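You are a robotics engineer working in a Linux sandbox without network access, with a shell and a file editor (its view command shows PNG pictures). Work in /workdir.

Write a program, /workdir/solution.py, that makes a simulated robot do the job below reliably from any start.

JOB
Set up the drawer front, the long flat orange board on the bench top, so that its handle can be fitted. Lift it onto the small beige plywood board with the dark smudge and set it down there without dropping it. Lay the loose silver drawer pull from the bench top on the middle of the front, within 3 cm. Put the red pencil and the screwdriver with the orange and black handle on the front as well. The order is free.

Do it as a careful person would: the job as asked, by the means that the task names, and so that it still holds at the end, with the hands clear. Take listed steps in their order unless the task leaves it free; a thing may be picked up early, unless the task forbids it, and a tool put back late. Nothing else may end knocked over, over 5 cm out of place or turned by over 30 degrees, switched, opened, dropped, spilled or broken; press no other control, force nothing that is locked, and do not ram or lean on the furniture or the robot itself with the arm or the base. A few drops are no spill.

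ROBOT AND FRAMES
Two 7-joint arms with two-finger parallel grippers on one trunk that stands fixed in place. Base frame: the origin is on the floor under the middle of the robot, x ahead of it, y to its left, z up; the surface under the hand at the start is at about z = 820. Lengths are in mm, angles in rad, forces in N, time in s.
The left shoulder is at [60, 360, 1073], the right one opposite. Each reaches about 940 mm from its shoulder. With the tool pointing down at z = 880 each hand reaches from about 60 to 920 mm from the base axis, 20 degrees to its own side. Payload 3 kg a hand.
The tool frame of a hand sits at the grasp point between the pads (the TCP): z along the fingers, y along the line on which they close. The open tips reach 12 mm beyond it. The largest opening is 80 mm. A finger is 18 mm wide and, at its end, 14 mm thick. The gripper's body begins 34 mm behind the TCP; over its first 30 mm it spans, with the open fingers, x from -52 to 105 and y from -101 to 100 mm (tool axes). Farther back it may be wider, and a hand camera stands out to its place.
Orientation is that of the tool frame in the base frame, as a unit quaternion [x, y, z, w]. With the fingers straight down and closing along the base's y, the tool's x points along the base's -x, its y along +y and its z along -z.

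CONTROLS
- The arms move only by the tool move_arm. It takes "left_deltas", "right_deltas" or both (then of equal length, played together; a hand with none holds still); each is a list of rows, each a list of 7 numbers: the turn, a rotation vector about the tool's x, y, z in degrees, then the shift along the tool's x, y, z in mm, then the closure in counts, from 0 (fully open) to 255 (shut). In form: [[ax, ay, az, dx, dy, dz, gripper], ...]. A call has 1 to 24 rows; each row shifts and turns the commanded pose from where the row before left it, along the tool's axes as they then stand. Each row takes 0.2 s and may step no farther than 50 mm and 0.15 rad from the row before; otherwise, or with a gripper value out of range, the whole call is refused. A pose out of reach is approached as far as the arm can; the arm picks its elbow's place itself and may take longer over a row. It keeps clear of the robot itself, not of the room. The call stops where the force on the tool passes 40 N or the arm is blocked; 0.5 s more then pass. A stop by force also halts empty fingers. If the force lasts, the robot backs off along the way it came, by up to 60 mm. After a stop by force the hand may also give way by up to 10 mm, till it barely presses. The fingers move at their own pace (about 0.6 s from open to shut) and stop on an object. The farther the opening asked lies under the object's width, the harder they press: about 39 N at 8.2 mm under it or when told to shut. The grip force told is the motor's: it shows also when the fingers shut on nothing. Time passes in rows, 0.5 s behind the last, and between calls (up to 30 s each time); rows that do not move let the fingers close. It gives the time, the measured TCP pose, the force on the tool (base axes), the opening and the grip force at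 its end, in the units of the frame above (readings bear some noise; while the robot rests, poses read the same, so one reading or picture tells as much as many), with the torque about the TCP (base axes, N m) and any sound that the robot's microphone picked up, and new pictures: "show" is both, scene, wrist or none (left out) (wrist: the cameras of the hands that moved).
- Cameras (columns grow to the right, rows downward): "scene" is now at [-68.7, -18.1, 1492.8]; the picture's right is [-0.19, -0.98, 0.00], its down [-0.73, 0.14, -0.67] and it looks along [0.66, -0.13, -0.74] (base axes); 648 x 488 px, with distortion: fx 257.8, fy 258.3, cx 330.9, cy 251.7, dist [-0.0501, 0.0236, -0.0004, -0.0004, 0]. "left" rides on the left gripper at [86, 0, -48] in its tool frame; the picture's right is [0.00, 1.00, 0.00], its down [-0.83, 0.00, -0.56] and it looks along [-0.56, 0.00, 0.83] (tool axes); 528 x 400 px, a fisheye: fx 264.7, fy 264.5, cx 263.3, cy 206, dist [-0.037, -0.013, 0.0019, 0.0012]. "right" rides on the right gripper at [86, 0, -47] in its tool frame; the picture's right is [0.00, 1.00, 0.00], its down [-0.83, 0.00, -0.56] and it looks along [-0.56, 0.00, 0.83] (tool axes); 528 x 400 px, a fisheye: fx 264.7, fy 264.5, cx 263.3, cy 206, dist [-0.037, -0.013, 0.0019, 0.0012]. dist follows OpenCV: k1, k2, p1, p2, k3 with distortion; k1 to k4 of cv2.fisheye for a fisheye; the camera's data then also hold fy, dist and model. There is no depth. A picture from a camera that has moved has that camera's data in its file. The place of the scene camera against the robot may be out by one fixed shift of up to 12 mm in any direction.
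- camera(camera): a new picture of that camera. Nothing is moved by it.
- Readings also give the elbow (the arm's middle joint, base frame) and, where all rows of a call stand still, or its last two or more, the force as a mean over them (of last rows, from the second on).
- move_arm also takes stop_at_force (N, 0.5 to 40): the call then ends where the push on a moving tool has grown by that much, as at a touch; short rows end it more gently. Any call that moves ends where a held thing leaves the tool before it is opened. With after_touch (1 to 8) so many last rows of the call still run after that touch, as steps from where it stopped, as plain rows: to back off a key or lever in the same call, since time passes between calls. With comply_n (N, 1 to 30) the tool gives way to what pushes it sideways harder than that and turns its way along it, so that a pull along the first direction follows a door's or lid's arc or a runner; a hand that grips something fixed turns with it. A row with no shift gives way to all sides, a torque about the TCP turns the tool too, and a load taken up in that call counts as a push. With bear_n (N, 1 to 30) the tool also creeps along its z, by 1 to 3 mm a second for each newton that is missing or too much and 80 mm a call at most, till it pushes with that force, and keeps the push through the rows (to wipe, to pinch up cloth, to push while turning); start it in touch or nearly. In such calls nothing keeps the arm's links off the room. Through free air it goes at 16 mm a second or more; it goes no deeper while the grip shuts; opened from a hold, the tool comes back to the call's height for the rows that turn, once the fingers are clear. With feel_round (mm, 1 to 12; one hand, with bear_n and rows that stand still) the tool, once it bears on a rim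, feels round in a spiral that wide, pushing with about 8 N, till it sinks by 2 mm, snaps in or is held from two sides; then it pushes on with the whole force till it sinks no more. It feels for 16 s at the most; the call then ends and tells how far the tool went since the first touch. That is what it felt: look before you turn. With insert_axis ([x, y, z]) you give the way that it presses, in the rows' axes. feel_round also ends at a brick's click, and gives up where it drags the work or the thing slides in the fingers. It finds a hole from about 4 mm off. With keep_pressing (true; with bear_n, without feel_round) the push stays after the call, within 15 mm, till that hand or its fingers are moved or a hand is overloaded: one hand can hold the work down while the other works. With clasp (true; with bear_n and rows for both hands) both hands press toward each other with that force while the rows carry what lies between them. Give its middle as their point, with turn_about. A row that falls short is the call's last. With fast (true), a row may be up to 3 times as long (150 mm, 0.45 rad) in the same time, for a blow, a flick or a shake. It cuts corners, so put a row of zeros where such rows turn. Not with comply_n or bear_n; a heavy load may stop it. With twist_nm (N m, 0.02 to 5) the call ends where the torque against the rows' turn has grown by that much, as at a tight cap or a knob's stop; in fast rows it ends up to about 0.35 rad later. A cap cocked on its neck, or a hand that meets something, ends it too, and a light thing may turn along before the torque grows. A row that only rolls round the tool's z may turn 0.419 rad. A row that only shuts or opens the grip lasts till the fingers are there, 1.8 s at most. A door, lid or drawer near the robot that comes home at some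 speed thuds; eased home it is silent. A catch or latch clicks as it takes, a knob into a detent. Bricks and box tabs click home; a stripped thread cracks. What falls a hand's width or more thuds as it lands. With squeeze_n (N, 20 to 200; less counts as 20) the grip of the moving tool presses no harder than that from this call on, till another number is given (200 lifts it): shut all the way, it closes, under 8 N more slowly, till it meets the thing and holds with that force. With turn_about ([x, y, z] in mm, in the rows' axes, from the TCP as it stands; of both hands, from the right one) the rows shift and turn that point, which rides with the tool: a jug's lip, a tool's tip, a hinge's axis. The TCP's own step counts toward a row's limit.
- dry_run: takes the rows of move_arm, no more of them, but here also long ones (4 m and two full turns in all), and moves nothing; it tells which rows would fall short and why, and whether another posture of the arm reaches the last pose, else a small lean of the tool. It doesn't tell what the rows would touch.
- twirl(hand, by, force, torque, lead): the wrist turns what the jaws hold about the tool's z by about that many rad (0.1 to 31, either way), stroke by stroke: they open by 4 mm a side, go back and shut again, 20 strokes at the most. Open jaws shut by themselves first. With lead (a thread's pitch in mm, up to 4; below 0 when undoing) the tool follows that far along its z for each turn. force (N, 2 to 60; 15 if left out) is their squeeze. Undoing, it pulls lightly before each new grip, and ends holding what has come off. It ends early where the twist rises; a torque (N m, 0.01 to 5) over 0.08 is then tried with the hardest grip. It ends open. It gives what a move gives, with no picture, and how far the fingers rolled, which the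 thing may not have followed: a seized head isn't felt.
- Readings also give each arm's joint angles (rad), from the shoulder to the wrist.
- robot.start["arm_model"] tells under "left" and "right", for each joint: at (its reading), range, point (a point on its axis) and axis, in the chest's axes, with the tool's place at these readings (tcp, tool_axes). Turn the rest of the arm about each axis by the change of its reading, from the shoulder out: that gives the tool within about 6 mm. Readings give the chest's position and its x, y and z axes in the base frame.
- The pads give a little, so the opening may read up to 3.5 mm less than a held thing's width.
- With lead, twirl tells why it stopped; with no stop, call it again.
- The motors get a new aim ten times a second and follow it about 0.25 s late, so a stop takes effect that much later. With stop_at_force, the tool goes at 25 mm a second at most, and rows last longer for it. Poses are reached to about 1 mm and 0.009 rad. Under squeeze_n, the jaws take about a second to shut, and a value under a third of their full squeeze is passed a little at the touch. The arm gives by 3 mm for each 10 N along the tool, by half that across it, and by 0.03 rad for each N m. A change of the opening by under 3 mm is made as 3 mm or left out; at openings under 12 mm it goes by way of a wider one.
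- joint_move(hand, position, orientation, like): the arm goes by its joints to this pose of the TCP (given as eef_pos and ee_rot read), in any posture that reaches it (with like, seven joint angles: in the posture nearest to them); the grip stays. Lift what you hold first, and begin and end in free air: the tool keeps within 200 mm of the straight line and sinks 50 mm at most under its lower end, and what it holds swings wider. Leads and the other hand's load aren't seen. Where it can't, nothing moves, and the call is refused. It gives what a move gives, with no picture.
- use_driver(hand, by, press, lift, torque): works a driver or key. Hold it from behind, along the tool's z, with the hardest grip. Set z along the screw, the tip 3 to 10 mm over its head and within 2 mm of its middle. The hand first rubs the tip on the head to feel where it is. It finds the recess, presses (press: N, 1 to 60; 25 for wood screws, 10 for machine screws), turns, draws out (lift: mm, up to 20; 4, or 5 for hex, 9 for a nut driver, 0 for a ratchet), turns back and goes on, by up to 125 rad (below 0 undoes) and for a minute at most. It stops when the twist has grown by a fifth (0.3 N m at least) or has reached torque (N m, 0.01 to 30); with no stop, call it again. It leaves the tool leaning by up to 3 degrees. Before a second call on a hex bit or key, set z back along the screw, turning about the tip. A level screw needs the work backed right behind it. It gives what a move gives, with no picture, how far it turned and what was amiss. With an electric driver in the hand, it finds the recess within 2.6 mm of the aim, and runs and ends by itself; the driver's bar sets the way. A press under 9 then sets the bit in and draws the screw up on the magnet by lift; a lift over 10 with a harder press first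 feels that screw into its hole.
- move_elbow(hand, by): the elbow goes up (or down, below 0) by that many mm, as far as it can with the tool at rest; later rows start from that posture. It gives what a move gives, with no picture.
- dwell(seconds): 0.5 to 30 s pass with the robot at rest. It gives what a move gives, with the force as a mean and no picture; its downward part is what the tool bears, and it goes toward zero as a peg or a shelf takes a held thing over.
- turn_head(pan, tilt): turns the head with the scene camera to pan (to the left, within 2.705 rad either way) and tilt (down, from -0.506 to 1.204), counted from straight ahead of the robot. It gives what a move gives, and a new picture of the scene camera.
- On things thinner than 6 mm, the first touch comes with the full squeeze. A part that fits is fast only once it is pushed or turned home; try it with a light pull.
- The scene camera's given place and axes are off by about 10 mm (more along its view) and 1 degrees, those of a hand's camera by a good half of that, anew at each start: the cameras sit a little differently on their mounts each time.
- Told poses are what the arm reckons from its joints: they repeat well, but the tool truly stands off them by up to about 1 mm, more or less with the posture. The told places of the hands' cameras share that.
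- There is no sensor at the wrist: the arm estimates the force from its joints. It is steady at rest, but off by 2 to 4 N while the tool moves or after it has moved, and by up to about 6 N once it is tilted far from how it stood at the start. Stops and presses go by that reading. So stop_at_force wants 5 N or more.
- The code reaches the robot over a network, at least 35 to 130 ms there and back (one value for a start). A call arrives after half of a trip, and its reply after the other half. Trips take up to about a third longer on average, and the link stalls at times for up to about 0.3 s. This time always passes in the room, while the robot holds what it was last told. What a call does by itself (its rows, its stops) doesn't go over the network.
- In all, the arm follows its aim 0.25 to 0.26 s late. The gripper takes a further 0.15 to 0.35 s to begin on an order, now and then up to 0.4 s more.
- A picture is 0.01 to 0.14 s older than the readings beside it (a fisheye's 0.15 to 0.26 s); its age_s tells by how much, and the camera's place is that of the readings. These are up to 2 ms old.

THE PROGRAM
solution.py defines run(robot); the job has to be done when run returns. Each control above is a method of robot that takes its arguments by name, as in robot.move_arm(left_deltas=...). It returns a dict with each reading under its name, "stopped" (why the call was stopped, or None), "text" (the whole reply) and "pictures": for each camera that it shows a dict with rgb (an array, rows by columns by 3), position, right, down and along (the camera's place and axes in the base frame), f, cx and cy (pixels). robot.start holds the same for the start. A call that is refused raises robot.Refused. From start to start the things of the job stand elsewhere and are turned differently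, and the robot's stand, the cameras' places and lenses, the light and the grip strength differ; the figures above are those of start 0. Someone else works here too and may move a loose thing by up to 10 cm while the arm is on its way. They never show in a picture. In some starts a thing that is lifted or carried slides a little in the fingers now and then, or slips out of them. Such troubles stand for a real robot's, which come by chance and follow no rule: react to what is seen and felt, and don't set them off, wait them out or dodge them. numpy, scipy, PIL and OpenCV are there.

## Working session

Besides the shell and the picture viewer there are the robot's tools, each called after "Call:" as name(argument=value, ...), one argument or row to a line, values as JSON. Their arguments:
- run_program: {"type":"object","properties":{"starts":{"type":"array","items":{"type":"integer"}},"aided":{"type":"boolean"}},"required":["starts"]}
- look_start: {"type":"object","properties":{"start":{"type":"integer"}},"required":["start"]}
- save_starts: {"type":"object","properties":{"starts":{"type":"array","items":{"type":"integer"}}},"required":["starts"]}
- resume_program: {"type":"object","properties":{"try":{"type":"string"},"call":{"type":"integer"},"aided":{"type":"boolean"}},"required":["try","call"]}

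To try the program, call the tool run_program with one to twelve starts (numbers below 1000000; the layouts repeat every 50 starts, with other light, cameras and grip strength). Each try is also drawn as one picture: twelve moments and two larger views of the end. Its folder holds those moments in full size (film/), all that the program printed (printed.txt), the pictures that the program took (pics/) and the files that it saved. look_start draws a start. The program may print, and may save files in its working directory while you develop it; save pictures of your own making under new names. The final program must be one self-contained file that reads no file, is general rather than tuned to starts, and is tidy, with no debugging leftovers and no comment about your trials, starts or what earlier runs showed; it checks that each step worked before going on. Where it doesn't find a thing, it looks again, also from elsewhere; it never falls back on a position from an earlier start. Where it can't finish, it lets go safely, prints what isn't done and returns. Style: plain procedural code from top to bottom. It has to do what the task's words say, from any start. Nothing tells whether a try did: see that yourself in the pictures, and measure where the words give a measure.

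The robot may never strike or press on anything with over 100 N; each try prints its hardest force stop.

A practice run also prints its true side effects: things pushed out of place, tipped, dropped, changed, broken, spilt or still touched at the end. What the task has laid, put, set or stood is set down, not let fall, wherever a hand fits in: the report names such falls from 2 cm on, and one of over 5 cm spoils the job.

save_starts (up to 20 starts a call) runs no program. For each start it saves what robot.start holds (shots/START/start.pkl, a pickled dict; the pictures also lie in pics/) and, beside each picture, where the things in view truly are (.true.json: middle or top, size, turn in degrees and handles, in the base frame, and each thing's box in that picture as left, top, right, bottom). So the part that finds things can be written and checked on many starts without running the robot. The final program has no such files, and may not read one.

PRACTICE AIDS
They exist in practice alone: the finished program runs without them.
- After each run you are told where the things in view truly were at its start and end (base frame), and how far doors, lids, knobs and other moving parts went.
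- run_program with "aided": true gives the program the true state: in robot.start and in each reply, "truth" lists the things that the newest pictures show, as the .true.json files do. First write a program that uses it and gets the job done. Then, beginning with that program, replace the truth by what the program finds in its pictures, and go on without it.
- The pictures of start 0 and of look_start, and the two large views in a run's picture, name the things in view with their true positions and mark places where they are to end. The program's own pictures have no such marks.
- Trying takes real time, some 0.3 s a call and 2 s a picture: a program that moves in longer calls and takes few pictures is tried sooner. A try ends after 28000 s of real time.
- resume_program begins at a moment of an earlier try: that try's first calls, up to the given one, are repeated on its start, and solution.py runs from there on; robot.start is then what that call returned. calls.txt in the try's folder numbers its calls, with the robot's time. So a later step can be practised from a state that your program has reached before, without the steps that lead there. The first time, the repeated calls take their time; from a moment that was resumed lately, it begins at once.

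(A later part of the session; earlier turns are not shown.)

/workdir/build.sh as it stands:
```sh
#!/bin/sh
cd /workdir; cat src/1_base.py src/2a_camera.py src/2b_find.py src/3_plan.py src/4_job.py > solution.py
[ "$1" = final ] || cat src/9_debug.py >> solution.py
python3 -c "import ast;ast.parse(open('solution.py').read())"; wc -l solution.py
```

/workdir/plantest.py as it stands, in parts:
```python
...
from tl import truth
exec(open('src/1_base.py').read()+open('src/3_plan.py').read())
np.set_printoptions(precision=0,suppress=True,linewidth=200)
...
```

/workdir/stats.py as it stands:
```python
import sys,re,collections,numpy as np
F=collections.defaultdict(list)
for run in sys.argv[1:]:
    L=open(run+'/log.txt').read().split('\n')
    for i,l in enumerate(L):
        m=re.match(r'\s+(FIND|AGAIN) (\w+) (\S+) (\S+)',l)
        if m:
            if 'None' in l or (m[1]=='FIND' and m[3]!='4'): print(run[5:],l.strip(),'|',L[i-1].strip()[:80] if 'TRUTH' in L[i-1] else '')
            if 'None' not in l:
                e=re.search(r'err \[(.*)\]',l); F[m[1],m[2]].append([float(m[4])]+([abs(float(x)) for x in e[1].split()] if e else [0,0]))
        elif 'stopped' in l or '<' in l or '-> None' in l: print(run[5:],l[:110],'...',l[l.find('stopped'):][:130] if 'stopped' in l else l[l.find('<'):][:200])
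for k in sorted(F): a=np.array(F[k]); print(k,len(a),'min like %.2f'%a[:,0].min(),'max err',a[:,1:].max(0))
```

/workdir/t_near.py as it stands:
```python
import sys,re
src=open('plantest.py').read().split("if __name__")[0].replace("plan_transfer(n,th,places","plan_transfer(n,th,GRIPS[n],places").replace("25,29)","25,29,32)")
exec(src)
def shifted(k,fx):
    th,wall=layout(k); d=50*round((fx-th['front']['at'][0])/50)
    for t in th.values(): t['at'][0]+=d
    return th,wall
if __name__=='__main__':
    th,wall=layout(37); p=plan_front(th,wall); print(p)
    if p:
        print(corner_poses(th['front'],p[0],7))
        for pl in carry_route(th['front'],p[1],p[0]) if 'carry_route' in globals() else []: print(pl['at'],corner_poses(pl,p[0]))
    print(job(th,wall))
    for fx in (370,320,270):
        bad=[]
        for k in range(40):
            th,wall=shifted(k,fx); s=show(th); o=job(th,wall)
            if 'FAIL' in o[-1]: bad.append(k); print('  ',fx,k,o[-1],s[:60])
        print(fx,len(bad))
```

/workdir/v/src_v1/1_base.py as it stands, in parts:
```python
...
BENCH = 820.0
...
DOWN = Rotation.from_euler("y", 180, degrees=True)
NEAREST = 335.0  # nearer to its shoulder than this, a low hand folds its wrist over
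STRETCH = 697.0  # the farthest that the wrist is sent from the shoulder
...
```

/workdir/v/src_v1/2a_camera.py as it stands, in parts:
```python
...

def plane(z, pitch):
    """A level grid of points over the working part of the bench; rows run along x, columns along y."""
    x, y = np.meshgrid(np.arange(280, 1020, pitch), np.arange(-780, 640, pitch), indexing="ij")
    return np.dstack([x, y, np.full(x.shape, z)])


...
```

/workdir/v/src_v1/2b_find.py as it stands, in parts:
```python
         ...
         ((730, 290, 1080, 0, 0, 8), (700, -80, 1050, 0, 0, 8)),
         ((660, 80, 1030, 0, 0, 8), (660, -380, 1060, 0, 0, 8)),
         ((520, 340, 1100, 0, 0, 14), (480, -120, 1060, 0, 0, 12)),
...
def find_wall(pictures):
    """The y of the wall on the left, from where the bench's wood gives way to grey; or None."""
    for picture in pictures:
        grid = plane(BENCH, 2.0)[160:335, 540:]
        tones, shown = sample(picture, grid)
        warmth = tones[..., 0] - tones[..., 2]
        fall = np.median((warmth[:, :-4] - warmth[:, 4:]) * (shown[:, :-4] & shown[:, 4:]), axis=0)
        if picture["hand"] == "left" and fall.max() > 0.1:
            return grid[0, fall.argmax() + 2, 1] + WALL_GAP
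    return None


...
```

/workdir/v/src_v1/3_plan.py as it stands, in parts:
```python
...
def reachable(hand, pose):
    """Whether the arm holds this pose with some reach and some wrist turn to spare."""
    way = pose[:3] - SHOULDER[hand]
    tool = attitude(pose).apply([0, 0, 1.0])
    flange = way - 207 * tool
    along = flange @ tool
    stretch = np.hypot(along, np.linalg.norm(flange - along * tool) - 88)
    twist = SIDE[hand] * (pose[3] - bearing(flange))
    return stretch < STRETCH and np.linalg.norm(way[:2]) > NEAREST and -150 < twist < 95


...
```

```bash
cd /workdir && python3 - <<'EOF'
def sub(f,a,b):
    s=open(f).read(); assert s.count(a)==1,(f,a); open(f,'w').write(s.replace(a,b))
sub('src/2a_camera.py','''def plane(z, pitch):
    """A level grid of points over the working part of the bench; rows run along x, columns along y."""
    x, y = np.meshgrid(np.arange(280, 1020, pitch), np.arange(-780, 640, pitch), indexing="ij")''','''def plane(z, pitch, depth=(100, 1020), breadth=(-780, 640)):
    """A level grid of points over the working part of the bench; rows run along x, columns along y."""
    x, y = np.meshgrid(np.arange(*depth, pitch), np.arange(*breadth, pitch), indexing="ij")''')
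sub('src/2b_find.py','plane(BENCH, 2.0)[160:335, 540:]','plane(BENCH, 2.0, depth=(600, 950), breadth=(300, 640))')
sub('src/2b_find.py','''         ((660, 80, 1030,''','''         ((450, 190, 1130, 0, 0, 28), (450, -310, 1130, 0, 0, 28)),
         ((660, 80, 1030,''')
sub('src/3_plan.py','''    return stretch < STRETCH and np.linalg.norm(way[:2]) > NEAREST and -150 < twist < 95''','''    return stretch < STRETCH and np.linalg.norm(flange[:2]) > NEAREST and -150 < twist < 105''')
sub('src/1_base.py','nearer to its shoulder than this, a low hand folds its wrist over','with its flange nearer to the shoulder than this, an arm folds its wrist over')
EOF
cat >> t_near.py <<'EOF'
EOF
sed -i "s/^exec(src)/exec(src); exec(open('src\/4_job.py').read())/" t_near.py; python3 t_near.py | cut -c1-250; python3 plantest.py v 30 | cut -c1-150
```

```text
(1, {'at': array([325., 197.]), 'turn': np.float64(62.0), 'base': 838.0}, ['pencil'])
{'left': array([179., -52., 834., -20.,   0.,   0.]), 'right': array([ 361., -608.,  834.,  -20.,    0.,    0.])}
[ 278. -277.] {'left': array([208.,  -2., 836., -23.,   0.,   0.]), 'right': array([ 349., -553.,  836.,  -23.,    0.,    0.])}
[ 320. -225.] {'left': array([263.,  54., 838., -26.,   0.,   0.]), 'right': array([ 377., -503.,  838.,  -26.,    0.,    0.])}
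[ 350. -172.] {'left': array([306., 109., 840., -28.,   0.,   0.]), 'right': array([ 393., -453.,  840.,  -28.,    0.,    0.])}
[ 376. -119.] {'left': array([347., 163., 842., -31.,   0.,   0.]), 'right': array([ 405., -402.,  842.,  -31.,    0.,    0.])}
[390. -66.] {'left': array([375., 217., 844., -34.,   0.,   0.]), 'right': array([ 406., -350.,  844.,  -34.,    0.,    0.])}
[399. -14.] {'left': array([397., 270., 845., -37.,   0.,   0.]), 'right': array([ 401., -298.,  845.,  -37.,    0.,    0.])}
[398.  39.] {'left': array([411., 323., 847., -40.,   0.,   0.]), 'right': array([ 386., -245.,  847.,  -40.,    0.,    0.])}
[389.  92.] {'left': array([415., 375., 849., -42.,   0.,   0.]), 'right': array([ 363., -191.,  849.,  -42.,    0.,    0.])}
[364. 144.] {'left': array([404., 426., 851., -45.,   0.,   0.]), 'right': array([ 325., -137.,  851.,  -45.,    0.,    0.])}
[325. 197.] {'left': array([378., 476., 852., -48.,   0.,   0.]), 'right': array([272., -82., 852., -48.,   0.,   0.])}
['aside pen l r0 p0', 'front d1 [  0. -64.] -28', 'pul l r0 p16', 'pen l r0 p0', 'scr l r0 p0']
   370 35 FAIL front fro [ 370. -330.] 90 ply [403. 261.] -171 pul [630. -49.] -9
370 1
   320 4 FAIL front fro [ 317. -312.] 92 ply [305. 258.] 57 pul [490. -78.] -90 
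   320 6 FAIL front fro [ 304. -352.] 84 ply [280. 150.] -90 pul [501. -92.] -90
   320 10 FAIL front fro [ 322. -344.] 91 ply [302. 113.] 22 pul [ 510. -110.] -9
   320 15 FAIL front fro [ 317. -356.] 88 ply [310. 105.] -122 pul [ 571. -155.] 
   320 19 FAIL front fro [ 297. -329.] 89 ply [282. 163.] 113 pul [495. -90.] -90
   320 31 FAIL front fro [ 301. -356.] 92 ply [280. 150.] -90 pul [ 450. -194.] -
   320 35 FAIL front fro [ 320. -330.] 90 ply [353. 261.] -171 pul [580. -49.] -9
320 7
   270 2 FAIL front fro [ 273. -362.] 86 ply [287. 135.] -90 pul [399.  56.] -90
   270 3 FAIL front fro [ 270. -330.] 90 ply [292. 136.] 80 pul [ 454. -112.] -9
   270 4 FAIL front fro [ 267. -312.] 92 ply [255. 258.] 57 pul [440. -78.] -90 
   270 6 FAIL front fro [ 254. -352.] 84 ply [230. 150.] -90 pul [451. -92.] -90
   270 8 FAIL front fro [ 261. -316.] 93 ply [258. 162.] 86 pul [ 394. -210.] -9
   270 10 FAIL front fro [ 272. -344.] 91 ply [252. 113.] 22 pul [ 460. -110.] -9
   270 12 FAIL front fro [ 273. -415.] 94 ply [280. 108.] -110 pul [439. -56.] -9
   270 13 FAIL front fro [ 270. -330.] 90 ply [311. 255.] -146 pul [464. -84.] -9
   270 15 FAIL front fro [ 267. -356.] 88 ply [260. 105.] -122 pul [ 521. -155.] 
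   270 18 FAIL front fro [ 250. -331.] 82 ply [224. 233.] 78 pul [459. 117.] -90 
   270 19 FAIL front fro [ 247. -329.] 89 ply [232. 163.] 113 pul [445. -90.] -90
   270 20 FAIL front fro [ 266. -333.] 90 ply [269. 192.] -100 pul [ 526. -191.] 
   270 26 FAIL front fro [ 270. -330.] 90 ply [280. 150.] -90 pul [453.  32.] -90
   270 28 FAIL front fro [ 259. -319.] 86 ply [275. 220.] 93 pul [ 452. -126.] -9
   270 31 FAIL front fro [ 251. -356.] 92 ply [230. 150.] -90 pul [ 400. -194.] -
   270 33 FAIL front fro [ 270. -330.] 90 ply [280. 150.] -90 pul [ 453. -152.] -
   270 34 FAIL front fro [ 253. -319.] 88 ply [274. 122.] 167 pul [476.  25.] -90
   270 35 FAIL front fro [ 270. -330.] 90 ply [303. 261.] -171 pul [530. -49.] -9
   270 39 FAIL front fro [ 282. -345.] 86 ply [247. 254.] -94 pul [ 546. -122.] -
270 19Traceback (most recent call last):
  File "/workdir/plantest.py", line 51, in <module>
    o=job(th,wall,rng if 'm' in mode else None); f='FAIL' in o[-1]; bad+=f
  File "/workdir/plantest.py", line 42, in job
    q=plan_transfer(n,th,places_on_front(n,th),wall)
TypeError: plan_transfer() missing 1 required positional argument: 'wall'
```

```bash
cd /workdir && sed -i "s/plan_transfer(n,th,places/plan_transfer(n,th,GRIPS[n],places/; s/25,29)/25,29,32)/; s/k%30/k%40/" plantest.py && python3 plantest.py v 40 | cut -c1-150; ./build.sh
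```

```text
0 596 0.1s front d1 [0. 0.] 0 | pul r r0 p0 | pen l r0 p0 | scr l r0 p0 
1 646 0.0s front d1 [0. 0.] 0 | pul l r0 p0 | pen l r0 p0 | scr l r0 p-16 
2 646 0.1s front d1 [-8.  0.] -12 | pul l r0 p0 | pen l r0 p0 | scr l r0 p0 
3 596 0.0s front d1 [0. 0.] 0 | pul l r0 p0 | pen l r0 p0 | scr l r0 p0 
4 596 0.3s front d1 [  0. -48.] 8 | pul l r0 p0 | pen l r0 p0 | scr l r0 p0 
5 596 0.1s front d1 [0. 0.] 4 | pul l r0 p0 | pen l r0 p0 | scr l r0 p0 
6 596 0.0s front d1 [0. 0.] 0 | pul r r0 p0 | pen l r0 p0 | scr l r0 p0 
7 646 0.0s front d1 [0. 0.] 0 | pul l r0 p0 | pen l r0 p0 | scr l r0 p0 
8 596 0.1s front d1 [0. 0.] 0 | pul r r0 p0 | pen l r0 p0 | scr l r8 p0 
9 596 0.0s front d1 [0. 0.] 0 | pul r r0 p0 | pen l r0 p0 | scr l r0 p0 
10 596 0.1s front d1 [0. 0.] 0 | pul l r0 p-16 | pen l r0 p0 | scr l r0 p0 
11 596 0.0s front d1 [0. 0.] 0 | pul r r0 p0 | pen l r0 p0 | scr l r0 p0 
12 596 0.0s front d1 [0. 0.] 0 | pul l r0 p0 | pen l r0 p0 | scr l r0 p0 
13 596 0.2s front d-1 [0. 0.] -24 | pul l r0 p-8 | pen l r0 p0 | scr l r8 p0 
14 646 0.0s front d1 [0. 0.] -8 | pul l r0 p0 | pen l r0 p0 | scr l r0 p0 
15 596 0.0s front d1 [0. 0.] 0 | pul r r0 p0 | pen l r0 p0 | scr l r0 p0 
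16 596 0.1s front d-1 [0. 0.] 0 | pul r r0 p0 | pen l r0 p0 | scr l r0 p0 
17 596 0.1s front d1 [-8.  0.] -4 | pul r r0 p0 | pen l r0 p0 | scr l r0 p0 
18 646 0.1s front d-1 [0. 0.] 0 | pul l r0 p0 | pen l r0 p0 | scr l r0 p0 
19 596 0.1s front d1 [0. 0.] 0 | pul l r0 p0 | pen l r0 p0 | scr l r0 p0 
20 646 0.1s front d1 [0. 0.] 0 | pul r r0 p0 | pen l r0 p0 | scr l r0 p0 
21 596 0.1s front d1 [0. 0.] 0 | pul r r0 p0 | pen l r0 p0 | scr l r0 p-16 
22 596 0.0s front d1 [0. 0.] 4 | pul l r0 p0 | pen l r0 p0 | scr l r0 p0 
23 646 0.0s front d-1 [0. 0.] -16 | pul l r0 p0 | pen l r0 p0 | scr l r0 p0 
24 596 0.1s front d-1 [0. 0.] -12 | pul l r0 p0 | pen l r0 p0 | scr l r0 p0 
25 646 0.1s front d1 [0. 0.] -4 | pul l r0 p0 | pen l r0 p0 | scr l r0 p0 
26 596 0.0s front d1 [0. 0.] 0 | pul l r0 p0 | pen l r0 p0 | scr l r0 p0 
27 596 0.1s front d-1 [0. 0.] -16 | pul l r0 p0 | pen l r0 p0 | scr l r0 p0 
28 596 0.1s front d-1 [0. 0.] -12 | pul l r0 p-16 | pen l r0 p0 | scr l r0 p-8 
29 646 0.1s front d1 [0. 0.] 0 | pul l r0 p0 | pen l r0 p0 | scr l r0 p0 
30 596 0.1s front d1 [0. 0.] 0 | pul l r0 p0 | pen l r0 p0 | scr l r0 p0 
31 596 0.1s front d-1 [0. 0.] 0 | pul l r0 p0 | pen l r0 p0 | scr l r0 p0 
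32 646 0.1s front d1 [0. 0.] 0 | pul l r0 p0 | pen l r0 p0 | scr l r0 p0 
33 596 0.0s front d1 [0. 0.] 0 | pul l r0 p0 | pen l r0 p0 | scr l r0 p0 
34 596 0.0s front d1 [0. 0.] 0 | pul l r0 p0 | pen l r0 p0 | scr l r0 p0 
35 596 0.2s front d-1 [0. 0.] -24 | pul l r0 p-8 | pen l r0 p0 | scr l r0 p0 
36 596 0.1s front d1 [0. 0.] 0 | pul r r0 p0 | pen l r0 p0 | scr l r0 p0 
37 596 0.5s aside pen l r0 p0 | front d1 [  0. -64.] -28 | pul l r0 p16 | pen l r0 p0 | scr l r0 p0 
38 596 0.1s front d1 [  0. -40.] -4 | pul l r0 p0 | pen l r0 p0 | scr l r0 p0 
39 596 0.1s front d-1 [0. 0.] -20 | pul r r0 p-8 | pen l r0 p0 | scr l r0 p0 
bad 0 40
1125 solution.py
```

Call:
run_program(
  starts=[37,87,88,68],
  aided=true,
)

```text
start 37: the program ran to its end; ended at 340 s after 164 calls; force stops 0; side effects: none; picture: runs/034_start37/film.png
truly, at the start (base frame, mm): taped drawer front middle [270.0, -330.0, 831.0], turned -90.0 degrees; plywood board middle [325.0, 261.0, 829.0], turned 58.0 degrees; drawer pull middle [437.0, -102.0, 825.0], turned -90.0 degrees; pencil middle [520.0, 208.0, 824.0], turned -58.0 degrees; cross screwdriver middle [600.0, 264.0, 835.0], turned 89.0 degrees; drill chuck middle [858.0, -222.0, 1021.0], turned to 0.0 degrees (shut 0.0, open 360.0); drill trigger middle [929.0, -228.0, 970.0], slid to -0.0 (shut 0.0, open 8.0); direction switch middle [954.0, -227.0, 986.0], slid to 0.0 (shut 0.0, open 8.0); cordless drill middle [952.0, -230.0, 958.0], turned 175.0 degrees; drill battery release button middle [897.0, -226.0, 845.0], turned to -0.0 degrees (shut 0.0, open 12.0); first runner screw middle [545.0, -490.0, 847.0], slid to 0.0 (shut 0.0, open 12.0); screw tub middle [910.0, 330.0, 865.0], turned -90.0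 degrees; drill battery middle [950.0, -230.0, 843.0], turned 175.0 degrees; spare battery release button middle [970.0, -44.0, 885.0], turned to -0.0 degrees (shut 0.0, open 12.0)
truly, at the end (base frame, mm): taped drawer front middle [323.0, 202.0, 849.0], turned -118.0 degrees; plywood board middle [324.0, 261.0, 829.0], turned 59.0 degrees; drawer pull middle [324.0, 204.0, 866.0], turned -118.0 degrees; pencil middle [240.0, 53.0, 865.0], turned -119.0 degrees; cross screwdriver middle [411.0, 365.0, 876.0], turned 77.0 degrees; first runner screw middle [545.0, -490.0, 847.0], slid to 0.0 (shut 0.0, open 12.0); side panel middle [545.0, -600.0, 835.0], turned -90.0 degrees; drill chuck middle [858.0, -222.0, 1021.0], turned to 0.0 degrees (shut 0.0, open 360.0)
truly, parts that move: drill chuck turns from 0 (shut) to 360 (open) degrees: 0 at the start, 0 to 0 on the way, 0 at the end; drill trigger slides from 0 (shut) to 8 (open) mm: -0 at the start, -0 to -0 on the way, -0 at the end; direction switch slides from 0 (shut) to 8 (open) mm: 0 at the start, 0 to 0 on the way, 0 at the end; drill battery release button turns from 0 (shut) to 12 (open) degrees: -0 at the start, -0 to -0 on the way, -0 at the end; first runner screw slides from 0 (shut) to 12 (open) mm: 0 at the start, 0 to 0 on the way, 0 at the end; spare battery release button turns from 0 (shut) to 12 (open) degrees: -0 at the start, -0 to -0 on the way, -0 at the end; first nail slides from 0 (shut) to 14 (open) mm: 0 at the start, 0 to 0 on the way, 0 at the end
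The front is on the plywood with all three things on it.
max elbow y 382.0

start 87: the program ran to its end; ended at 335 s after 161 calls; force stops 0; side effects: none; picture: runs/034_start87/film.png
truly, at the start (base frame, mm): taped drawer front middle [270.0, -330.0, 831.0], turned -90.0 degrees; plywood board middle [325.0, 261.0, 829.0], turned 58.0 degrees; drawer pull middle [437.0, -102.0, 825.0], turned -90.0 degrees; pencil middle [520.0, 208.0, 824.0], turned -58.0 degrees; cross screwdriver middle [600.0, 264.0, 835.0], turned 89.0 degrees; drill chuck middle [858.0, -222.0, 1021.0], turned to 0.0 degrees (shut 0.0, open 360.0); drill trigger middle [929.0, -228.0, 970.0], slid to -0.0 (shut 0.0, open 8.0); direction switch middle [954.0, -227.0, 986.0], slid to 0.0 (shut 0.0, open 8.0); cordless drill middle [952.0, -230.0, 958.0], turned 175.0 degrees; drill battery release button middle [897.0, -226.0, 845.0], turned to -0.0 degrees (shut 0.0, open 12.0); spare battery release button middle [970.0, -44.0, 885.0], turned to -0.0 degrees (shut 0.0, open 12.0); drill battery middle [950.0, -230.0, 843.0], turned 175.0 degrees; spare battery middle [970.0, 10.0, 888.0], turned -90.0 degrees; first nail middle [710.0, -480.0, 854.0], slid to 0.0 (shut 0.0, open 14.0); battery charger middle [970.0, 10.0, 842.0], turned -90.0 degrees; first runner screw middle [545.0, -490.0, 847.0], slid to 0.0 (shut 0.0, open 12.0)
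truly, at the end (base frame, mm): taped drawer front middle [325.0, 204.0, 849.0], turned -118.0 degrees; plywood board middle [325.0, 261.0, 829.0], turned 59.0 degrees; drawer pull middle [329.0, 205.0, 866.0], turned -101.0 degrees; pencil middle [272.0, 104.0, 865.0], turned -87.0 degrees; cross screwdriver middle [409.0, 365.0, 876.0], turned 79.0 degrees; first runner screw middle [545.0, -490.0, 847.0], slid to 0.0 (shut 0.0, open 12.0); side panel middle [545.0, -600.0, 835.0], turned -90.0 degrees; second runner screw middle [545.0, -620.0, 847.0], slid to 0.0 (shut 0.0, open 12.0)
truly, parts that move: drill chuck turns from 0 (shut) to 360 (open) degrees: 0 at the start, 0 to 0 on the way, 0 at the end; drill trigger slides from 0 (shut) to 8 (open) mm: -0 at the start, -0 to -0 on the way, -0 at the end; direction switch slides from 0 (shut) to 8 (open) mm: 0 at the start, 0 to 0 on the way, 0 at the end; drill battery release button turns from 0 (shut) to 12 (open) degrees: -0 at the start, -0 to -0 on the way, -0 at the end; spare battery release button turns from 0 (shut) to 12 (open) degrees: -0 at the start, -0 to -0 on the way, -0 at the end; first nail slides from 0 (shut) to 14 (open) mm: 0 at the start, 0 to 0 on the way, 0 at the end; first runner screw slides from 0 (shut) to 12 (open) mm: 0 at the start, 0 to 0 on the way, 0 at the end; second nail slides from 0 (shut) to 14 (open) mm: 0 at the start, 0 to 0 on the way, 0 at the end
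The front is on the plywood with all three things on it.
max elbow y 387.0

start 88: the program ran to its end; ended at 291 s after 145 calls; force stops 0; side effects: none; picture: runs/034_start88/film.png
truly, at the start (base frame, mm): taped drawer front middle [370.0, -330.0, 831.0], turned -90.0 degrees; plywood board middle [447.0, 236.0, 829.0], turned 79.0 degrees; drawer pull middle [577.0, 2.0, 825.0], turned -90.0 degrees; pencil middle [601.0, 155.0, 824.0], turned 63.0 degrees; cross screwdriver middle [695.0, 304.0, 835.0], turned 91.0 degrees; drill chuck middle [958.0, -222.0, 1021.0], turned to 0.0 degrees (shut 0.0, open 360.0); first runner screw middle [645.0, -490.0, 847.0], slid to 0.0 (shut 0.0, open 12.0); drill trigger middle [1029.0, -228.0, 970.0], slid to -0.0 (shut 0.0, open 8.0); drill battery release button middle [997.0, -226.0, 845.0], turned to -0.0 degrees (shut 0.0, open 12.0)
truly, at the end (base frame, mm): taped drawer front middle [448.0, 195.0, 849.0], turned -94.0 degrees; plywood board middle [447.0, 236.0, 829.0], turned 79.0 degrees; drawer pull middle [450.0, 195.0, 866.0], turned -93.0 degrees; pencil middle [439.0, 10.0, 865.0], turned 86.0 degrees; cross screwdriver middle [459.0, 376.0, 876.0], turned 87.0 degrees; side panel middle [645.0, -600.0, 835.0], turned -90.0 degrees; drill chuck middle [958.0, -222.0, 1021.0], turned to 0.0 degrees (shut 0.0, open 360.0)
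truly, parts that move: drill chuck turns from 0 (shut) to 360 (open) degrees: 0 at the start, 0 to 0 on the way, 0 at the end; first runner screw slides from 0 (shut) to 12 (open) mm: 0 at the start, 0 to 0 on the way, 0 at the end; drill trigger slides from 0 (shut) to 8 (open) mm: -0 at the start, -0 to -0 on the way, -0 at the end; drill battery release button turns from 0 (shut) to 12 (open) degrees: -0 at the start, -0 to -0 on the way, -0 at the end; direction switch slides from 0 (shut) to 8 (open) mm: 0 at the start, 0 to 0 on the way, 0 at the end; second runner screw slides from 0 (shut) to 12 (open) mm: 0 at the start, 0 to 0 on the way, 0 at the end; spare battery release button turns from 0 (shut) to 12 (open) degrees: -0 at the start, -0 to -0 on the way, -0 at the end
The front is on the plywood with all three things on it.
max elbow y 384.0

start 68: the program ran to its end; ended at 479 s after 204 calls; force stops 0; side effects: none; picture: runs/034_start68/film.png
truly, at the start (base frame, mm): taped drawer front middle [450.0, -331.0, 831.0], turned 82.0 degrees; plywood board middle [424.0, 233.0, 829.0], turned 78.0 degrees; drawer pull middle [659.0, 117.0, 825.0], turned -90.0 degrees; pencil middle [632.0, 280.0, 824.0], turned 164.0 degrees; cross screwdriver middle [653.0, 480.0, 835.0], turned -160.0 degrees
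truly, at the end (base frame, mm): taped drawer front middle [425.0, 228.0, 849.0], turned 89.0 degrees; plywood board middle [424.0, 233.0, 829.0], turned 78.0 degrees; drawer pull middle [427.0, 231.0, 866.0], turned -90.0 degrees; pencil middle [421.0, 48.0, 865.0], turned 89.0 degrees; cross screwdriver middle [427.0, 407.0, 876.0], turned 120.0 degrees; first runner screw middle [695.0, -440.0, 847.0], slid to 0.0 (shut 0.0, open 12.0); second runner screw middle [695.0, -570.0, 847.0], slid to 0.0 (shut 0.0, open 12.0); side panel middle [695.0, -550.0, 835.0], turned -90.0 degrees; third runner screw middle [695.0, -645.0, 847.0], slid to 0.0 (shut 0.0, open 12.0)
truly, parts that move: drill chuck turns from 0 (shut) to 360 (open) degrees: 0 at the start, 0 to 0 on the way, 0 at the end; first runner screw slides from 0 (shut) to 12 (open) mm: 0 at the start, 0 to 0 on the way, 0 at the end; second runner screw slides from 0 (shut) to 12 (open) mm: 0 at the start, 0 to 0 on the way, 0 at the end; drill battery release button turns from 0 (shut) to 12 (open) degrees: -0 at the start, -0 to -0 on the way, -0 at the end; drill trigger slides from 0 (shut) to 8 (open) mm: -0 at the start, -0 to -0 on the way, -0 at the end; first nail slides from 0 (shut) to 14 (open) mm: 0 at the start, 0 to 0 on the way, 0 at the end; direction switch slides from 0 (shut) to 8 (open) mm: 0 at the start, 0 to 0 on the way, 0 at the end; third runner screw slides from 0 (shut) to 12 (open) mm: 0 at the start, 0 to 0 on the way, 0 at the end
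The fingers missed the pencil; looking again.
The front is on the plywood with all three things on it.
max elbow y 402.0
```

```bash
cd /workdir; python3 stats.py runs/034_start{37,87,68} | grep -v "FIND p[ue].* [0-9]\.\|FIND scr.* [0-9]\." | cut -c1-160 | head -70; grep "carry_front\|let_go" runs/034_start37/log.txt | cut -c1-250 | sed 's/do_next\/set_front\///'
```

```text
034_start37 FIND front 4 None | 
034_start37 FIND front 6 0.60 [ 273.  -333.3] 90 z822 err [3.3 3. ] -0.0 | 
034_start37 FIND plywood 6 0.71 [324.6 262.3] 59 z820 err [0.9 1. ] 0.9 | 
034_start37 FIND front 4 None | 
034_start37 FIND front 6 0.61 [325.2 205. ] 62 z842 err [-3.6  0.5] -0.3 | 
034_start37 FIND front 4 None | 
034_start37 FIND front 6 0.64 [325.5 204.9] 62 z842 err [-3.7  0.9] -0.1 | 
034_start37 FIND front 4 None | 
034_start37 FIND front 6 0.63 [325.3 204.9] 62 z842 err [-3.7  0.7] -0.2 | 
034_start37 FIND front 4 None | 
034_start37 FIND front 6 0.66 [324.6 205.1] 62 z841 err [-3.5 -0. ] -0.2 | 
034_start87 FIND front 4 None | 
034_start87 FIND front 6 0.64 [ 272.7 -333.6] 90 z822 err [3.6 2.7] -0.1 | 
034_start87 FIND plywood 6 0.71 [325.  261.4] 58 z820 err [0.4 0.2] 0.1 | 
034_start87 FIND front 4 None | 
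034_start87 FIND front 6 0.59 [328.6 206.4] 62 z843 err [-3.9  2.1] 0.2 | 
034_start87 FIND front 4 None | 
034_start87 FIND front 6 0.57 [327.4 205.5] 62 z843 err [-2.5  1.4] 0.2 | 
034_start87 FIND front 4 None | 
034_start87 FIND front 6 0.57 [328.1 206.1] 62 z843 err [-3.4  1.7] 0.2 | 
034_start87 FIND front 4 None | 
034_start87 FIND front 6 0.63 [328.2 207.2] 62 z843 err [-4.4  1.3] 0.2 | 
034_start68 FIND front 4 None | 
034_start68 FIND front 6 0.75 [425.3 231.3] 89 z841 err [ 3.3 -0.2] 0.3 | 
034_start68 FIND front 4 None | 
034_start68 FIND front 6 0.74 [425.4 231.3] 89 z841 err [ 3.3 -0.3] 0.3 | 
034_start68 FIND front 4 None | 
034_start68 FIND front 6 0.74 [425.4 232.3] 89 z841 err [ 4.4 -0.3] 0.2 | 
034_start68 FIND front 4 None | 
034_start68 FIND front 6 0.74 [425.3 232.2] 89 z841 err [ 4.2 -0.2] 0.3 | 
034_start68 162 358.8 do_next/lay_on_front/transfer l [422.5  49.1 875.7 -90.5  -0.3  -0.2] F[-0.6  0.   1.4] w5.3 q[ 0.1  ... stopped in row 9 (left hand): the
034_start68 FIND front 4 None | 
034_start68 FIND front 6 0.75 [425.5 231.4] 89 z841 err [ 3.4 -0.4] 0.2 | 
034_start68 FIND front 4 None | 
034_start68 FIND front 6 0.76 [425.3 231.7] 89 z841 err [ 3.7 -0.2] 0.3 | 
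('AGAIN', 'front') 3 min like 0.59 max err [2.5 1.9]
('AGAIN', 'pencil') 10 min like 0.78 max err [6.7 0.8]
('AGAIN', 'plywood') 3 min like 0.44 max err [2.2 1.4]
('AGAIN', 'pull') 6 min like 0.55 max err [3.  1.2]
('AGAIN', 'screwdriver') 6 min like 0.66 max err [1.4 1.4]
('FIND', 'front') 17 min like 0.57 max err [4.4 3. ]
('FIND', 'pencil') 17 min like 0.67 max err [5.2 0.6]
('FIND', 'plywood') 3 min like 0.71 max err [0.9 1. ]
('FIND', 'pull') 17 min like 0.55 max err [1.8 3.5]
('FIND', 'screwdriver') 17 min like 0.55 max err [2.3 1. ]
25 53.5 set_front/f9/carry_front l [182.  -49.2 870.8 -20.    0.1  -0. ] F[-0.3  0.3  0.1] w80.0 q[ 0.4  0.1  0.9  2.6 -0.1  0.5  1. ] ely274 | r [ 363.7 -607.1  870.1  -19.8   -0.1    0.1] F[ 1.  -1.1  0.6] w80.0 q[-0.1 -0.  -0.6  2.8 -0.1  0.4 -0.3
26 55.8 set_front/f9/carry_front l [182.1 -49.2 835.  -20.    0.2  -0. ] F[ 0.8  0.  -0.9] w80.0 q[ 0.5  0.2  0.7  2.6 -0.4  0.4  1.2] ely252 | r [ 363.7 -607.2  833.7  -19.8   -0.1    0.2] F[ 1.1 -1.4 -0.5] w80.0 q[-0.1  0.1 -0.6  2.7  0.2  0.3 -0.5
27 56.8 f9/carry_front/press l [185.2 -49.6 835.3 -20.    0.2   0.1] F[ 0.8  0.9 -0.7] w80.0 q[ 0.5  0.2  0.7  2.6 -0.4  0.4  1.2] ely253 | r [ 362.2 -607.   833.9  -19.8   -0.1    0.2] F[ 1.1 -1.3 -0.3] w80.0 q[-0.1  0.1 -0.6  2.8  0.2  0.3 -0.5] el
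28 57.7 f9/carry_front/press l [186.7 -49.6 835.1 -20.3   0.2   0.1] F[-2.4 -0.6 -1.2] w80.0 q[ 0.5  0.2  0.7  2.6 -0.4  0.4  1.2] ely253 | r [ 360.2 -607.4  833.7  -19.8   -0.1    0.2] F[ 1.1 -1.5 -0.6] w80.0 q[-0.1  0.1 -0.6  2.8  0.2  0.3 -0.5] el
29 58.7 f9/carry_front/press l [186.9 -49.5 835.2 -20.6   0.2   0.1] F[-5.  -0.7 -1. ] w80.0 q[ 0.5  0.2  0.7  2.6 -0.4  0.4  1.2] ely253 | r [ 358.4 -607.   834.1  -19.8   -0.1    0.1] F[ 1.1 -1.  -0.7] w80.0 q[-0.1  0.1 -0.6  2.8  0.2  0.3 -0.5] el
30 59.7 f9/carry_front/press l [187.  -49.5 835.1 -20.8   0.1   0.1] F[-7.1  0.1  0. ] w80.0 q[ 0.5  0.2  0.7  2.6 -0.4  0.4  1.2] ely253 | r [ 356.3 -606.7  833.8  -19.8   -0.1    0.1] F[ 1.4 -1.  -0.8] w80.0 q[-0.1  0.1 -0.6  2.8  0.2  0.3 -0.5] el
31 60.6 f9/carry_front/press l [187.1 -49.5 835.1 -20.8   0.1   0.1] F[-7.3  0.3  0.3] w80.0 q[ 0.5  0.2  0.7  2.6 -0.4  0.4  1.2] ely253 | r [ 354.7 -607.1  834.4  -19.8   -0.1    0.1] F[ 1.2 -0.7 -0.8] w80.0 q[-0.1  0.1 -0.6  2.8  0.1  0.3 -0.5] el
32 61.6 f9/carry_front/press l [187.1 -49.5 835.1 -20.8   0.1   0.1] F[-7.4 -0.5 -0.7] w80.0 q[ 0.5  0.2  0.7  2.6 -0.4  0.4  1.2] ely253 | r [ 353.6 -606.9  834.4  -20.    -0.    -0.1] F[ 5.2 -0.9 -1.7] w80.0 q[-0.1  0.1 -0.6  2.8  0.1  0.3 -0.5] el
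33 62.5 f9/carry_front/press l [187.1 -49.5 835.1 -20.9   0.1   0.1] F[-7.4  0.1 -0.1] w80.0 q[ 0.5  0.2  0.7  2.6 -0.4  0.4  1.2] ely253 | r [ 353.4 -607.2  834.2  -20.3   -0.    -0.1] F[ 7.4 -1.7 -1.9] w80.0 q[-0.1  0.1 -0.6  2.8  0.1  0.3 -0.4] el
34 63.6 f9/carry_front/press l [187.2 -51.6 834.4 -21.    0.2   0.1] F[-9.7  2.6  0.1] w80.0 q[ 0.5  0.2  0.7  2.6 -0.4  0.4  1.2] ely252 | r [ 353.5 -604.2  834.2  -20.4   -0.    -0.1] F[ 6.7 -3.1  0.5] w80.0 q[-0.1  0.1 -0.6  2.8  0.1  0.3 -0.4] el
35 64.8 f9/carry_front/press l [187.1 -54.8 834.5 -21.    0.1   0.1] F[-8.8  4.2 -1.2] w80.0 q[ 0.5  0.2  0.7  2.6 -0.4  0.4  1.2] ely250 | r [ 353.5 -601.4  834.2  -20.4    0.1   -0.1] F[ 8.8 -6.1 -2. ] w80.0 q[-0.1  0.1 -0.6  2.8  0.1  0.3 -0.4] el
36 66.0 f9/carry_front/press l [187.2 -57.5 834.4 -21.    0.    0.2] F[-11.    6.5   0.7] w80.0 q[ 0.5  0.2  0.7  2.6 -0.4  0.4  1.2] ely249 | r [ 353.5 -601.4  834.3  -20.3   -0.    -0.2] F[  9.5 -16.5  -4.4] w80.0 q[-0.1  0.1 -0.6  2.8  0.1  0.3 -0
37 67.2 f9/carry_front/press l [187.2 -57.6 834.3 -20.9  -0.1   0.2] F[-9.6 19.3  5. ] w80.0 q[ 0.5  0.2  0.7  2.6 -0.4  0.4  1.2] ely249 | r [ 353.5 -601.3  834.3  -20.3    0.1   -0.4] F[  6.1 -26.6  -3.4] w80.0 q[-0.1  0.1 -0.6  2.8  0.1  0.3 -0.4]
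38 68.1 f9/carry_front/press l [187.2 -57.6 834.3 -20.9  -0.2   0.3] F[-11.4  23.4   6.4] w80.0 q[ 0.5  0.2  0.7  2.6 -0.4  0.4  1.2] ely249 | r [ 353.5 -601.3  834.3  -20.3    0.1   -0.4] F[  6.7 -26.7  -3.9] w80.0 q[-0.1  0.1 -0.6  2.8  0.1  0.3 -0
39 68.9 f9/carry_front/press l [187.2 -57.6 834.3 -20.9  -0.2   0.3] F[-10.7  26.5   7.1] w80.0 q[ 0.5  0.2  0.7  2.6 -0.4  0.4  1.2] ely249 | r [ 353.5 -601.3  834.3  -20.3    0.1   -0.4] F[  6.7 -27.   -4. ] w80.0 q[-0.1  0.1 -0.6  2.8  0.1  0.3 -0
40 69.7 set_front/f9/carry_front l [186.8 -57.8 834.2 -20.2  -0.4   0.4] F[-11.   26.8   6.8] w80.0 q[ 0.5  0.2  0.7  2.6 -0.4  0.4  1.2] ely248 | r [ 353.7 -601.2  834.4  -20.     0.2   -0.4] F[ 10.3 -24.5  -4.6] w80.0 q[-0.1  0.1 -0.6  2.8  0.1  0.
41 72.2 set_front/f9/carry_front l [187.5 -57.3 866.5 -19.7  -0.5   0.5] F[-9.3 22.8 -6.7] w80.0 q[ 0.4  0.1  0.8  2.6 -0.2  0.5  1.1] ely267 | r [ 354.5 -601.   871.   -20.     0.2   -0.6] F[  9.3 -23.2  -5.6] w80.0 q[-0.1 -0.1 -0.6  2.8 -0.1  0.4 -
42 74.4 set_front/f9/carry_front l [208.5  -1.  866.9 -22.3  -0.4   0.9] F[-6.1 22.8 -7.6] w80.0 q[ 0.4 -0.   0.8  2.7  0.1  0.4  0.7] ely289 | r [ 349.7 -551.8  870.7  -22.3    0.    -0.6] F[  6.8 -25.6  -5.3] w80.0 q[-0.1 -0.2 -0.5  2.9 -0.2  0.4 -
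43 75.2 f9/carry_front/press l [208.5  -0.9 866.7 -22.3  -0.4   0.9] F[-6.4 23.6 -7.4] w80.0 q[ 0.4 -0.   0.8  2.7  0.1  0.4  0.7] ely289 | r [ 349.8 -551.6  870.7  -22.3   -0.1   -0.6] F[  6.8 -26.3  -5.3] w80.0 q[-0.1 -0.2 -0.5  2.9 -0.2  0.4 -0. ]
44 77.8 set_front/f9/carry_front l [262.7  56.3 866.1 -25.   -0.2   0.9] F[-6.5 27.1 -6.2] w80.0 q[ 0.3 -0.1  0.7  2.8  0.2  0.4  0.4] ely302 | r [ 377.  -500.7  870.2  -25.1   -0.    -0.6] F[  7.1 -30.1  -6.4] w80.0 q[-0.  -0.2 -0.4  2.9 -0.2  0.4  
45 80.3 set_front/f9/carry_front l [308.3 111.3 866.5 -27.4  -0.    0.8] F[-6.1 26.9 -7.1] w80.0 q[ 0.3 -0.1  0.5  2.9  0.2  0.4  0.2] ely312 | r [ 396.  -450.1  869.4  -27.8   -0.1   -0.3] F[  5.4 -29.7  -6.4] w80.0 q[ 0.  -0.2 -0.3  2.9 -0.1  0.4  
46 82.7 set_front/f9/carry_front l [344.8 166.7 866.6 -30.2   0.3   1.1] F[-4.2 28.6 -5.3] w80.0 q[ 0.2 -0.2  0.4  2.9  0.2  0.4 -0.1] ely322 | r [ 404.  -398.6  869.   -30.9    0.2   -0.3] F[  4.4 -31.2  -6.1] w80.0 q[ 0.1 -0.2 -0.2  2.9 -0.1  0.4  
47 83.5 f9/carry_front/press l [345.  166.5 866.8 -30.2   0.3   1.1] F[-4.2 27.6 -5. ] w80.0 q[ 0.2 -0.2  0.4  2.9  0.2  0.4 -0.1] ely322 | r [ 404.4 -398.8  869.1  -30.7    0.1   -0.4] F[  4.5 -29.7  -6.5] w80.0 q[ 0.1 -0.2 -0.2  2.9 -0.1  0.4  0.5]
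48 85.7 set_front/f9/carry_front l [376.5 220.5 867.  -33.1   0.4   0.6] F[-1.8 29.9 -6.5] w80.0 q[ 0.1 -0.1  0.3  2.9  0.1  0.4 -0.3] ely331 | r [ 407.2 -347.   868.6  -33.6    0.3    0. ] F[  2.3 -31.1  -6. ] w80.0 q[ 0.1 -0.1 -0.1  2.9 -0.1  0.4  
49 86.4 f9/carry_front/press l [376.7 220.4 867.5 -33.    0.3   0.7] F[-3.4 27.4 -6.9] w80.0 q[ 0.1 -0.2  0.3  2.9  0.1  0.4 -0.2] ely331 | r [ 407.4 -347.   868.2  -33.6    0.2   -0.1] F[  2.3 -29.4  -5.8] w80.0 q[ 0.1 -0.1 -0.1  2.9 -0.1  0.4  0.7]
50 88.6 set_front/f9/carry_front l [396.8 273.6 867.8 -36.    0.2   0.5] F[-1.4 24.6 -7.7] w80.0 q[ 0.1 -0.1  0.2  2.9  0.1  0.4 -0.4] ely341 | r [ 397.9 -294.5  867.6  -36.5    0.1    0.3] F[  0.9 -27.2  -6.7] w80.0 q[ 0.2 -0.2 -0.   2.9 -0.   0.4  
51 90.8 set_front/f9/carry_front l [406.7 326.7 868.8 -38.6   0.2   0.6] F[-1.3 22.  -6.8] w80.0 q[-0.  -0.1  0.1  2.9  0.   0.4 -0.6] ely351 | r [ 380.3 -240.5  866.9  -39.2    0.3    0.1] F[  0.4 -26.9  -7.1] w80.0 q[ 0.3 -0.2  0.   2.9  0.   0.4  
52 91.7 f9/carry_front/press l [406.6 326.3 868.7 -38.7   0.2   0.6] F[-1.  25.5 -6.6] w80.0 q[-0.  -0.1  0.1  2.9  0.   0.4 -0.6] ely351 | r [ 379.8 -240.9  866.8  -39.2    0.3    0.1] F[  0.5 -28.9  -7. ] w80.0 q[ 0.3 -0.2  0.   2.9  0.   0.4  1. ]
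53 93.9 set_front/f9/carry_front l [408.1 378.2 869.1 -41.4   0.2   0.4] F[ 3.3 24.6 -7.5] w80.0 q[-0.1 -0.1  0.   2.9 -0.   0.4 -0.8] ely361 | r [ 353.4 -186.7  866.   -41.9    0.4    0.1] F[ -0.9 -26.6  -5.9] w80.0 q[ 0.4 -0.2  0.1  2.9  0.   0.4  
54 96.3 set_front/f9/carry_front l [397.4 429.4 870.5 -44.   -0.    0.3] F[ 3.7 22.5 -6.7] w80.0 q[-0.1 -0.2 -0.1  2.9 -0.   0.4 -0.9] ely370 | r [ 314.4 -131.6  866.4  -44.7    0.4    0.2] F[ -3.  -25.4  -5.4] w80.0 q[ 0.5 -0.2  0.2  2.9  0.1  0.4  
55 97.0 f9/carry_front/press l [397.4 429.4 870.  -44.   -0.    0.3] F[ 3.8 24.6 -6.4] w80.0 q[-0.1 -0.2 -0.1  2.9 -0.   0.4 -0.9] ely370 | r [ 314.2 -131.6  866.2  -44.7    0.4    0.2] F[ -3.3 -27.4  -5.4] w80.0 q[ 0.5 -0.2  0.2  2.9  0.1  0.4  1.4]
56 99.6 set_front/f9/carry_front l [377.8 480.1 870.5 -46.8  -0.    0.3] F[ 4.8 23.7 -8. ] w80.0 q[-0.3 -0.2 -0.1  2.9 -0.1  0.4 -1.1] ely376 | r [267.6 -76.2 865.2 -47.4   0.4  -0.2] F[ -2.1 -24.5  -5.3] w80.0 q[ 0.6 -0.1  0.4  2.9  0.1  0.4  1.7] e
57 101.0 f9/carry_front/move_both l [378.  479.9 860.2 -46.8  -0.    0.3] F[ 4.  22.9 -8.4] w80.0 q[-0.3 -0.1 -0.1  2.9 -0.1  0.4 -1.1] ely379 | r [267.4 -76.1 855.7 -47.5   0.5  -0.1] F[ -2.3 -24.2  -4.9] w80.0 q[ 0.6 -0.1  0.4  2.9  0.1  0.4  1.7] 
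58 102.0 carry_front/let_go_of_front/move_both l [377.8 480.4 859.  -46.8  -0.    0.3] F[ 4.5 25.4 -7.4] w80.0 q[-0.3 -0.1 -0.1  2.9 -0.1  0.4 -1.1] ely379 | r [267.6 -76.1 854.1 -47.4   0.5  -0.1] F[ -2.7 -26.   -4.6] w80.0 q[ 0.6 -0.1  0.4  2.9  0.
59 102.9 carry_front/let_go_of_front/move_both l [378.1 480.3 857.1 -46.8   0.1   0.3] F[ 3.1 22.5 -5.7] w80.0 q[-0.3 -0.1 -0.1  2.9 -0.1  0.4 -1.1] ely380 | r [267.4 -76.1 852.5 -47.4   0.5  -0.1] F[ -3.5 -25.2  -5.3] w80.0 q[ 0.6 -0.1  0.4  2.9  0.
60 103.9 carry_front/let_go_of_front/move_both l [377.8 480.1 856.4 -46.8  -0.1   0. ] F[ 2.2 25.2 -4.7] w80.0 q[-0.3 -0.1 -0.1  2.9 -0.1  0.3 -1.1] ely380 | r [267.4 -76.2 852.2 -47.4   0.4  -0.2] F[ -5.  -27.3  -1.8] w80.0 q[ 0.6 -0.1  0.4  2.9  0.
61 104.9 carry_front/let_go_of_front/move_both l [377.7 480.4 855.5 -46.7  -0.1   0. ] F[ 3.3 25.3 -1.3] w80.0 q[-0.3 -0.1 -0.1  2.9 -0.   0.3 -1.1] ely381 | r [267.5 -76.  852.5 -47.4   0.4  -0.2] F[ -6.1 -25.9   4. ] w80.0 q[ 0.6 -0.1  0.4  2.9  0.
62 107.4 f9/carry_front/let_go_of_front l [375.2 488.1 855.5 -46.7  -0.1   0.3] F[-0.4 -1.8 -1.6] w80.0 q[-0.3 -0.1 -0.1  2.9 -0.1  0.3 -1.2] ely382 | r [268.9 -85.2 852.1 -47.    0.3   0. ] F[ 0.3 -1.5 -0.1] w80.0 q[ 0.6 -0.1  0.4  2.9  0.1  0.3  1.
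63 108.9 carry_front/let_go_of_front/rise l [375.7 487.8 934.8 -46.7  -0.1   0.3] F[-1.1 -0.7 -0.7] w80.0 q[-0.3 -0.4 -0.1  2.9 -0.1  0.7 -1.1] ely356 | r [268.6 -85.  934.6 -47.    0.3   0. ] F[ 0.9 -0.5 -0.7] w80.0 q[ 0.6 -0.4  0.3  2.9  0.2  0.7  
```

```bash
cd /workdir && ./build.sh final && awk 'length>120' solution.py; grep -c "truth" solution.py
```

```text
1052 solution.py
0
```

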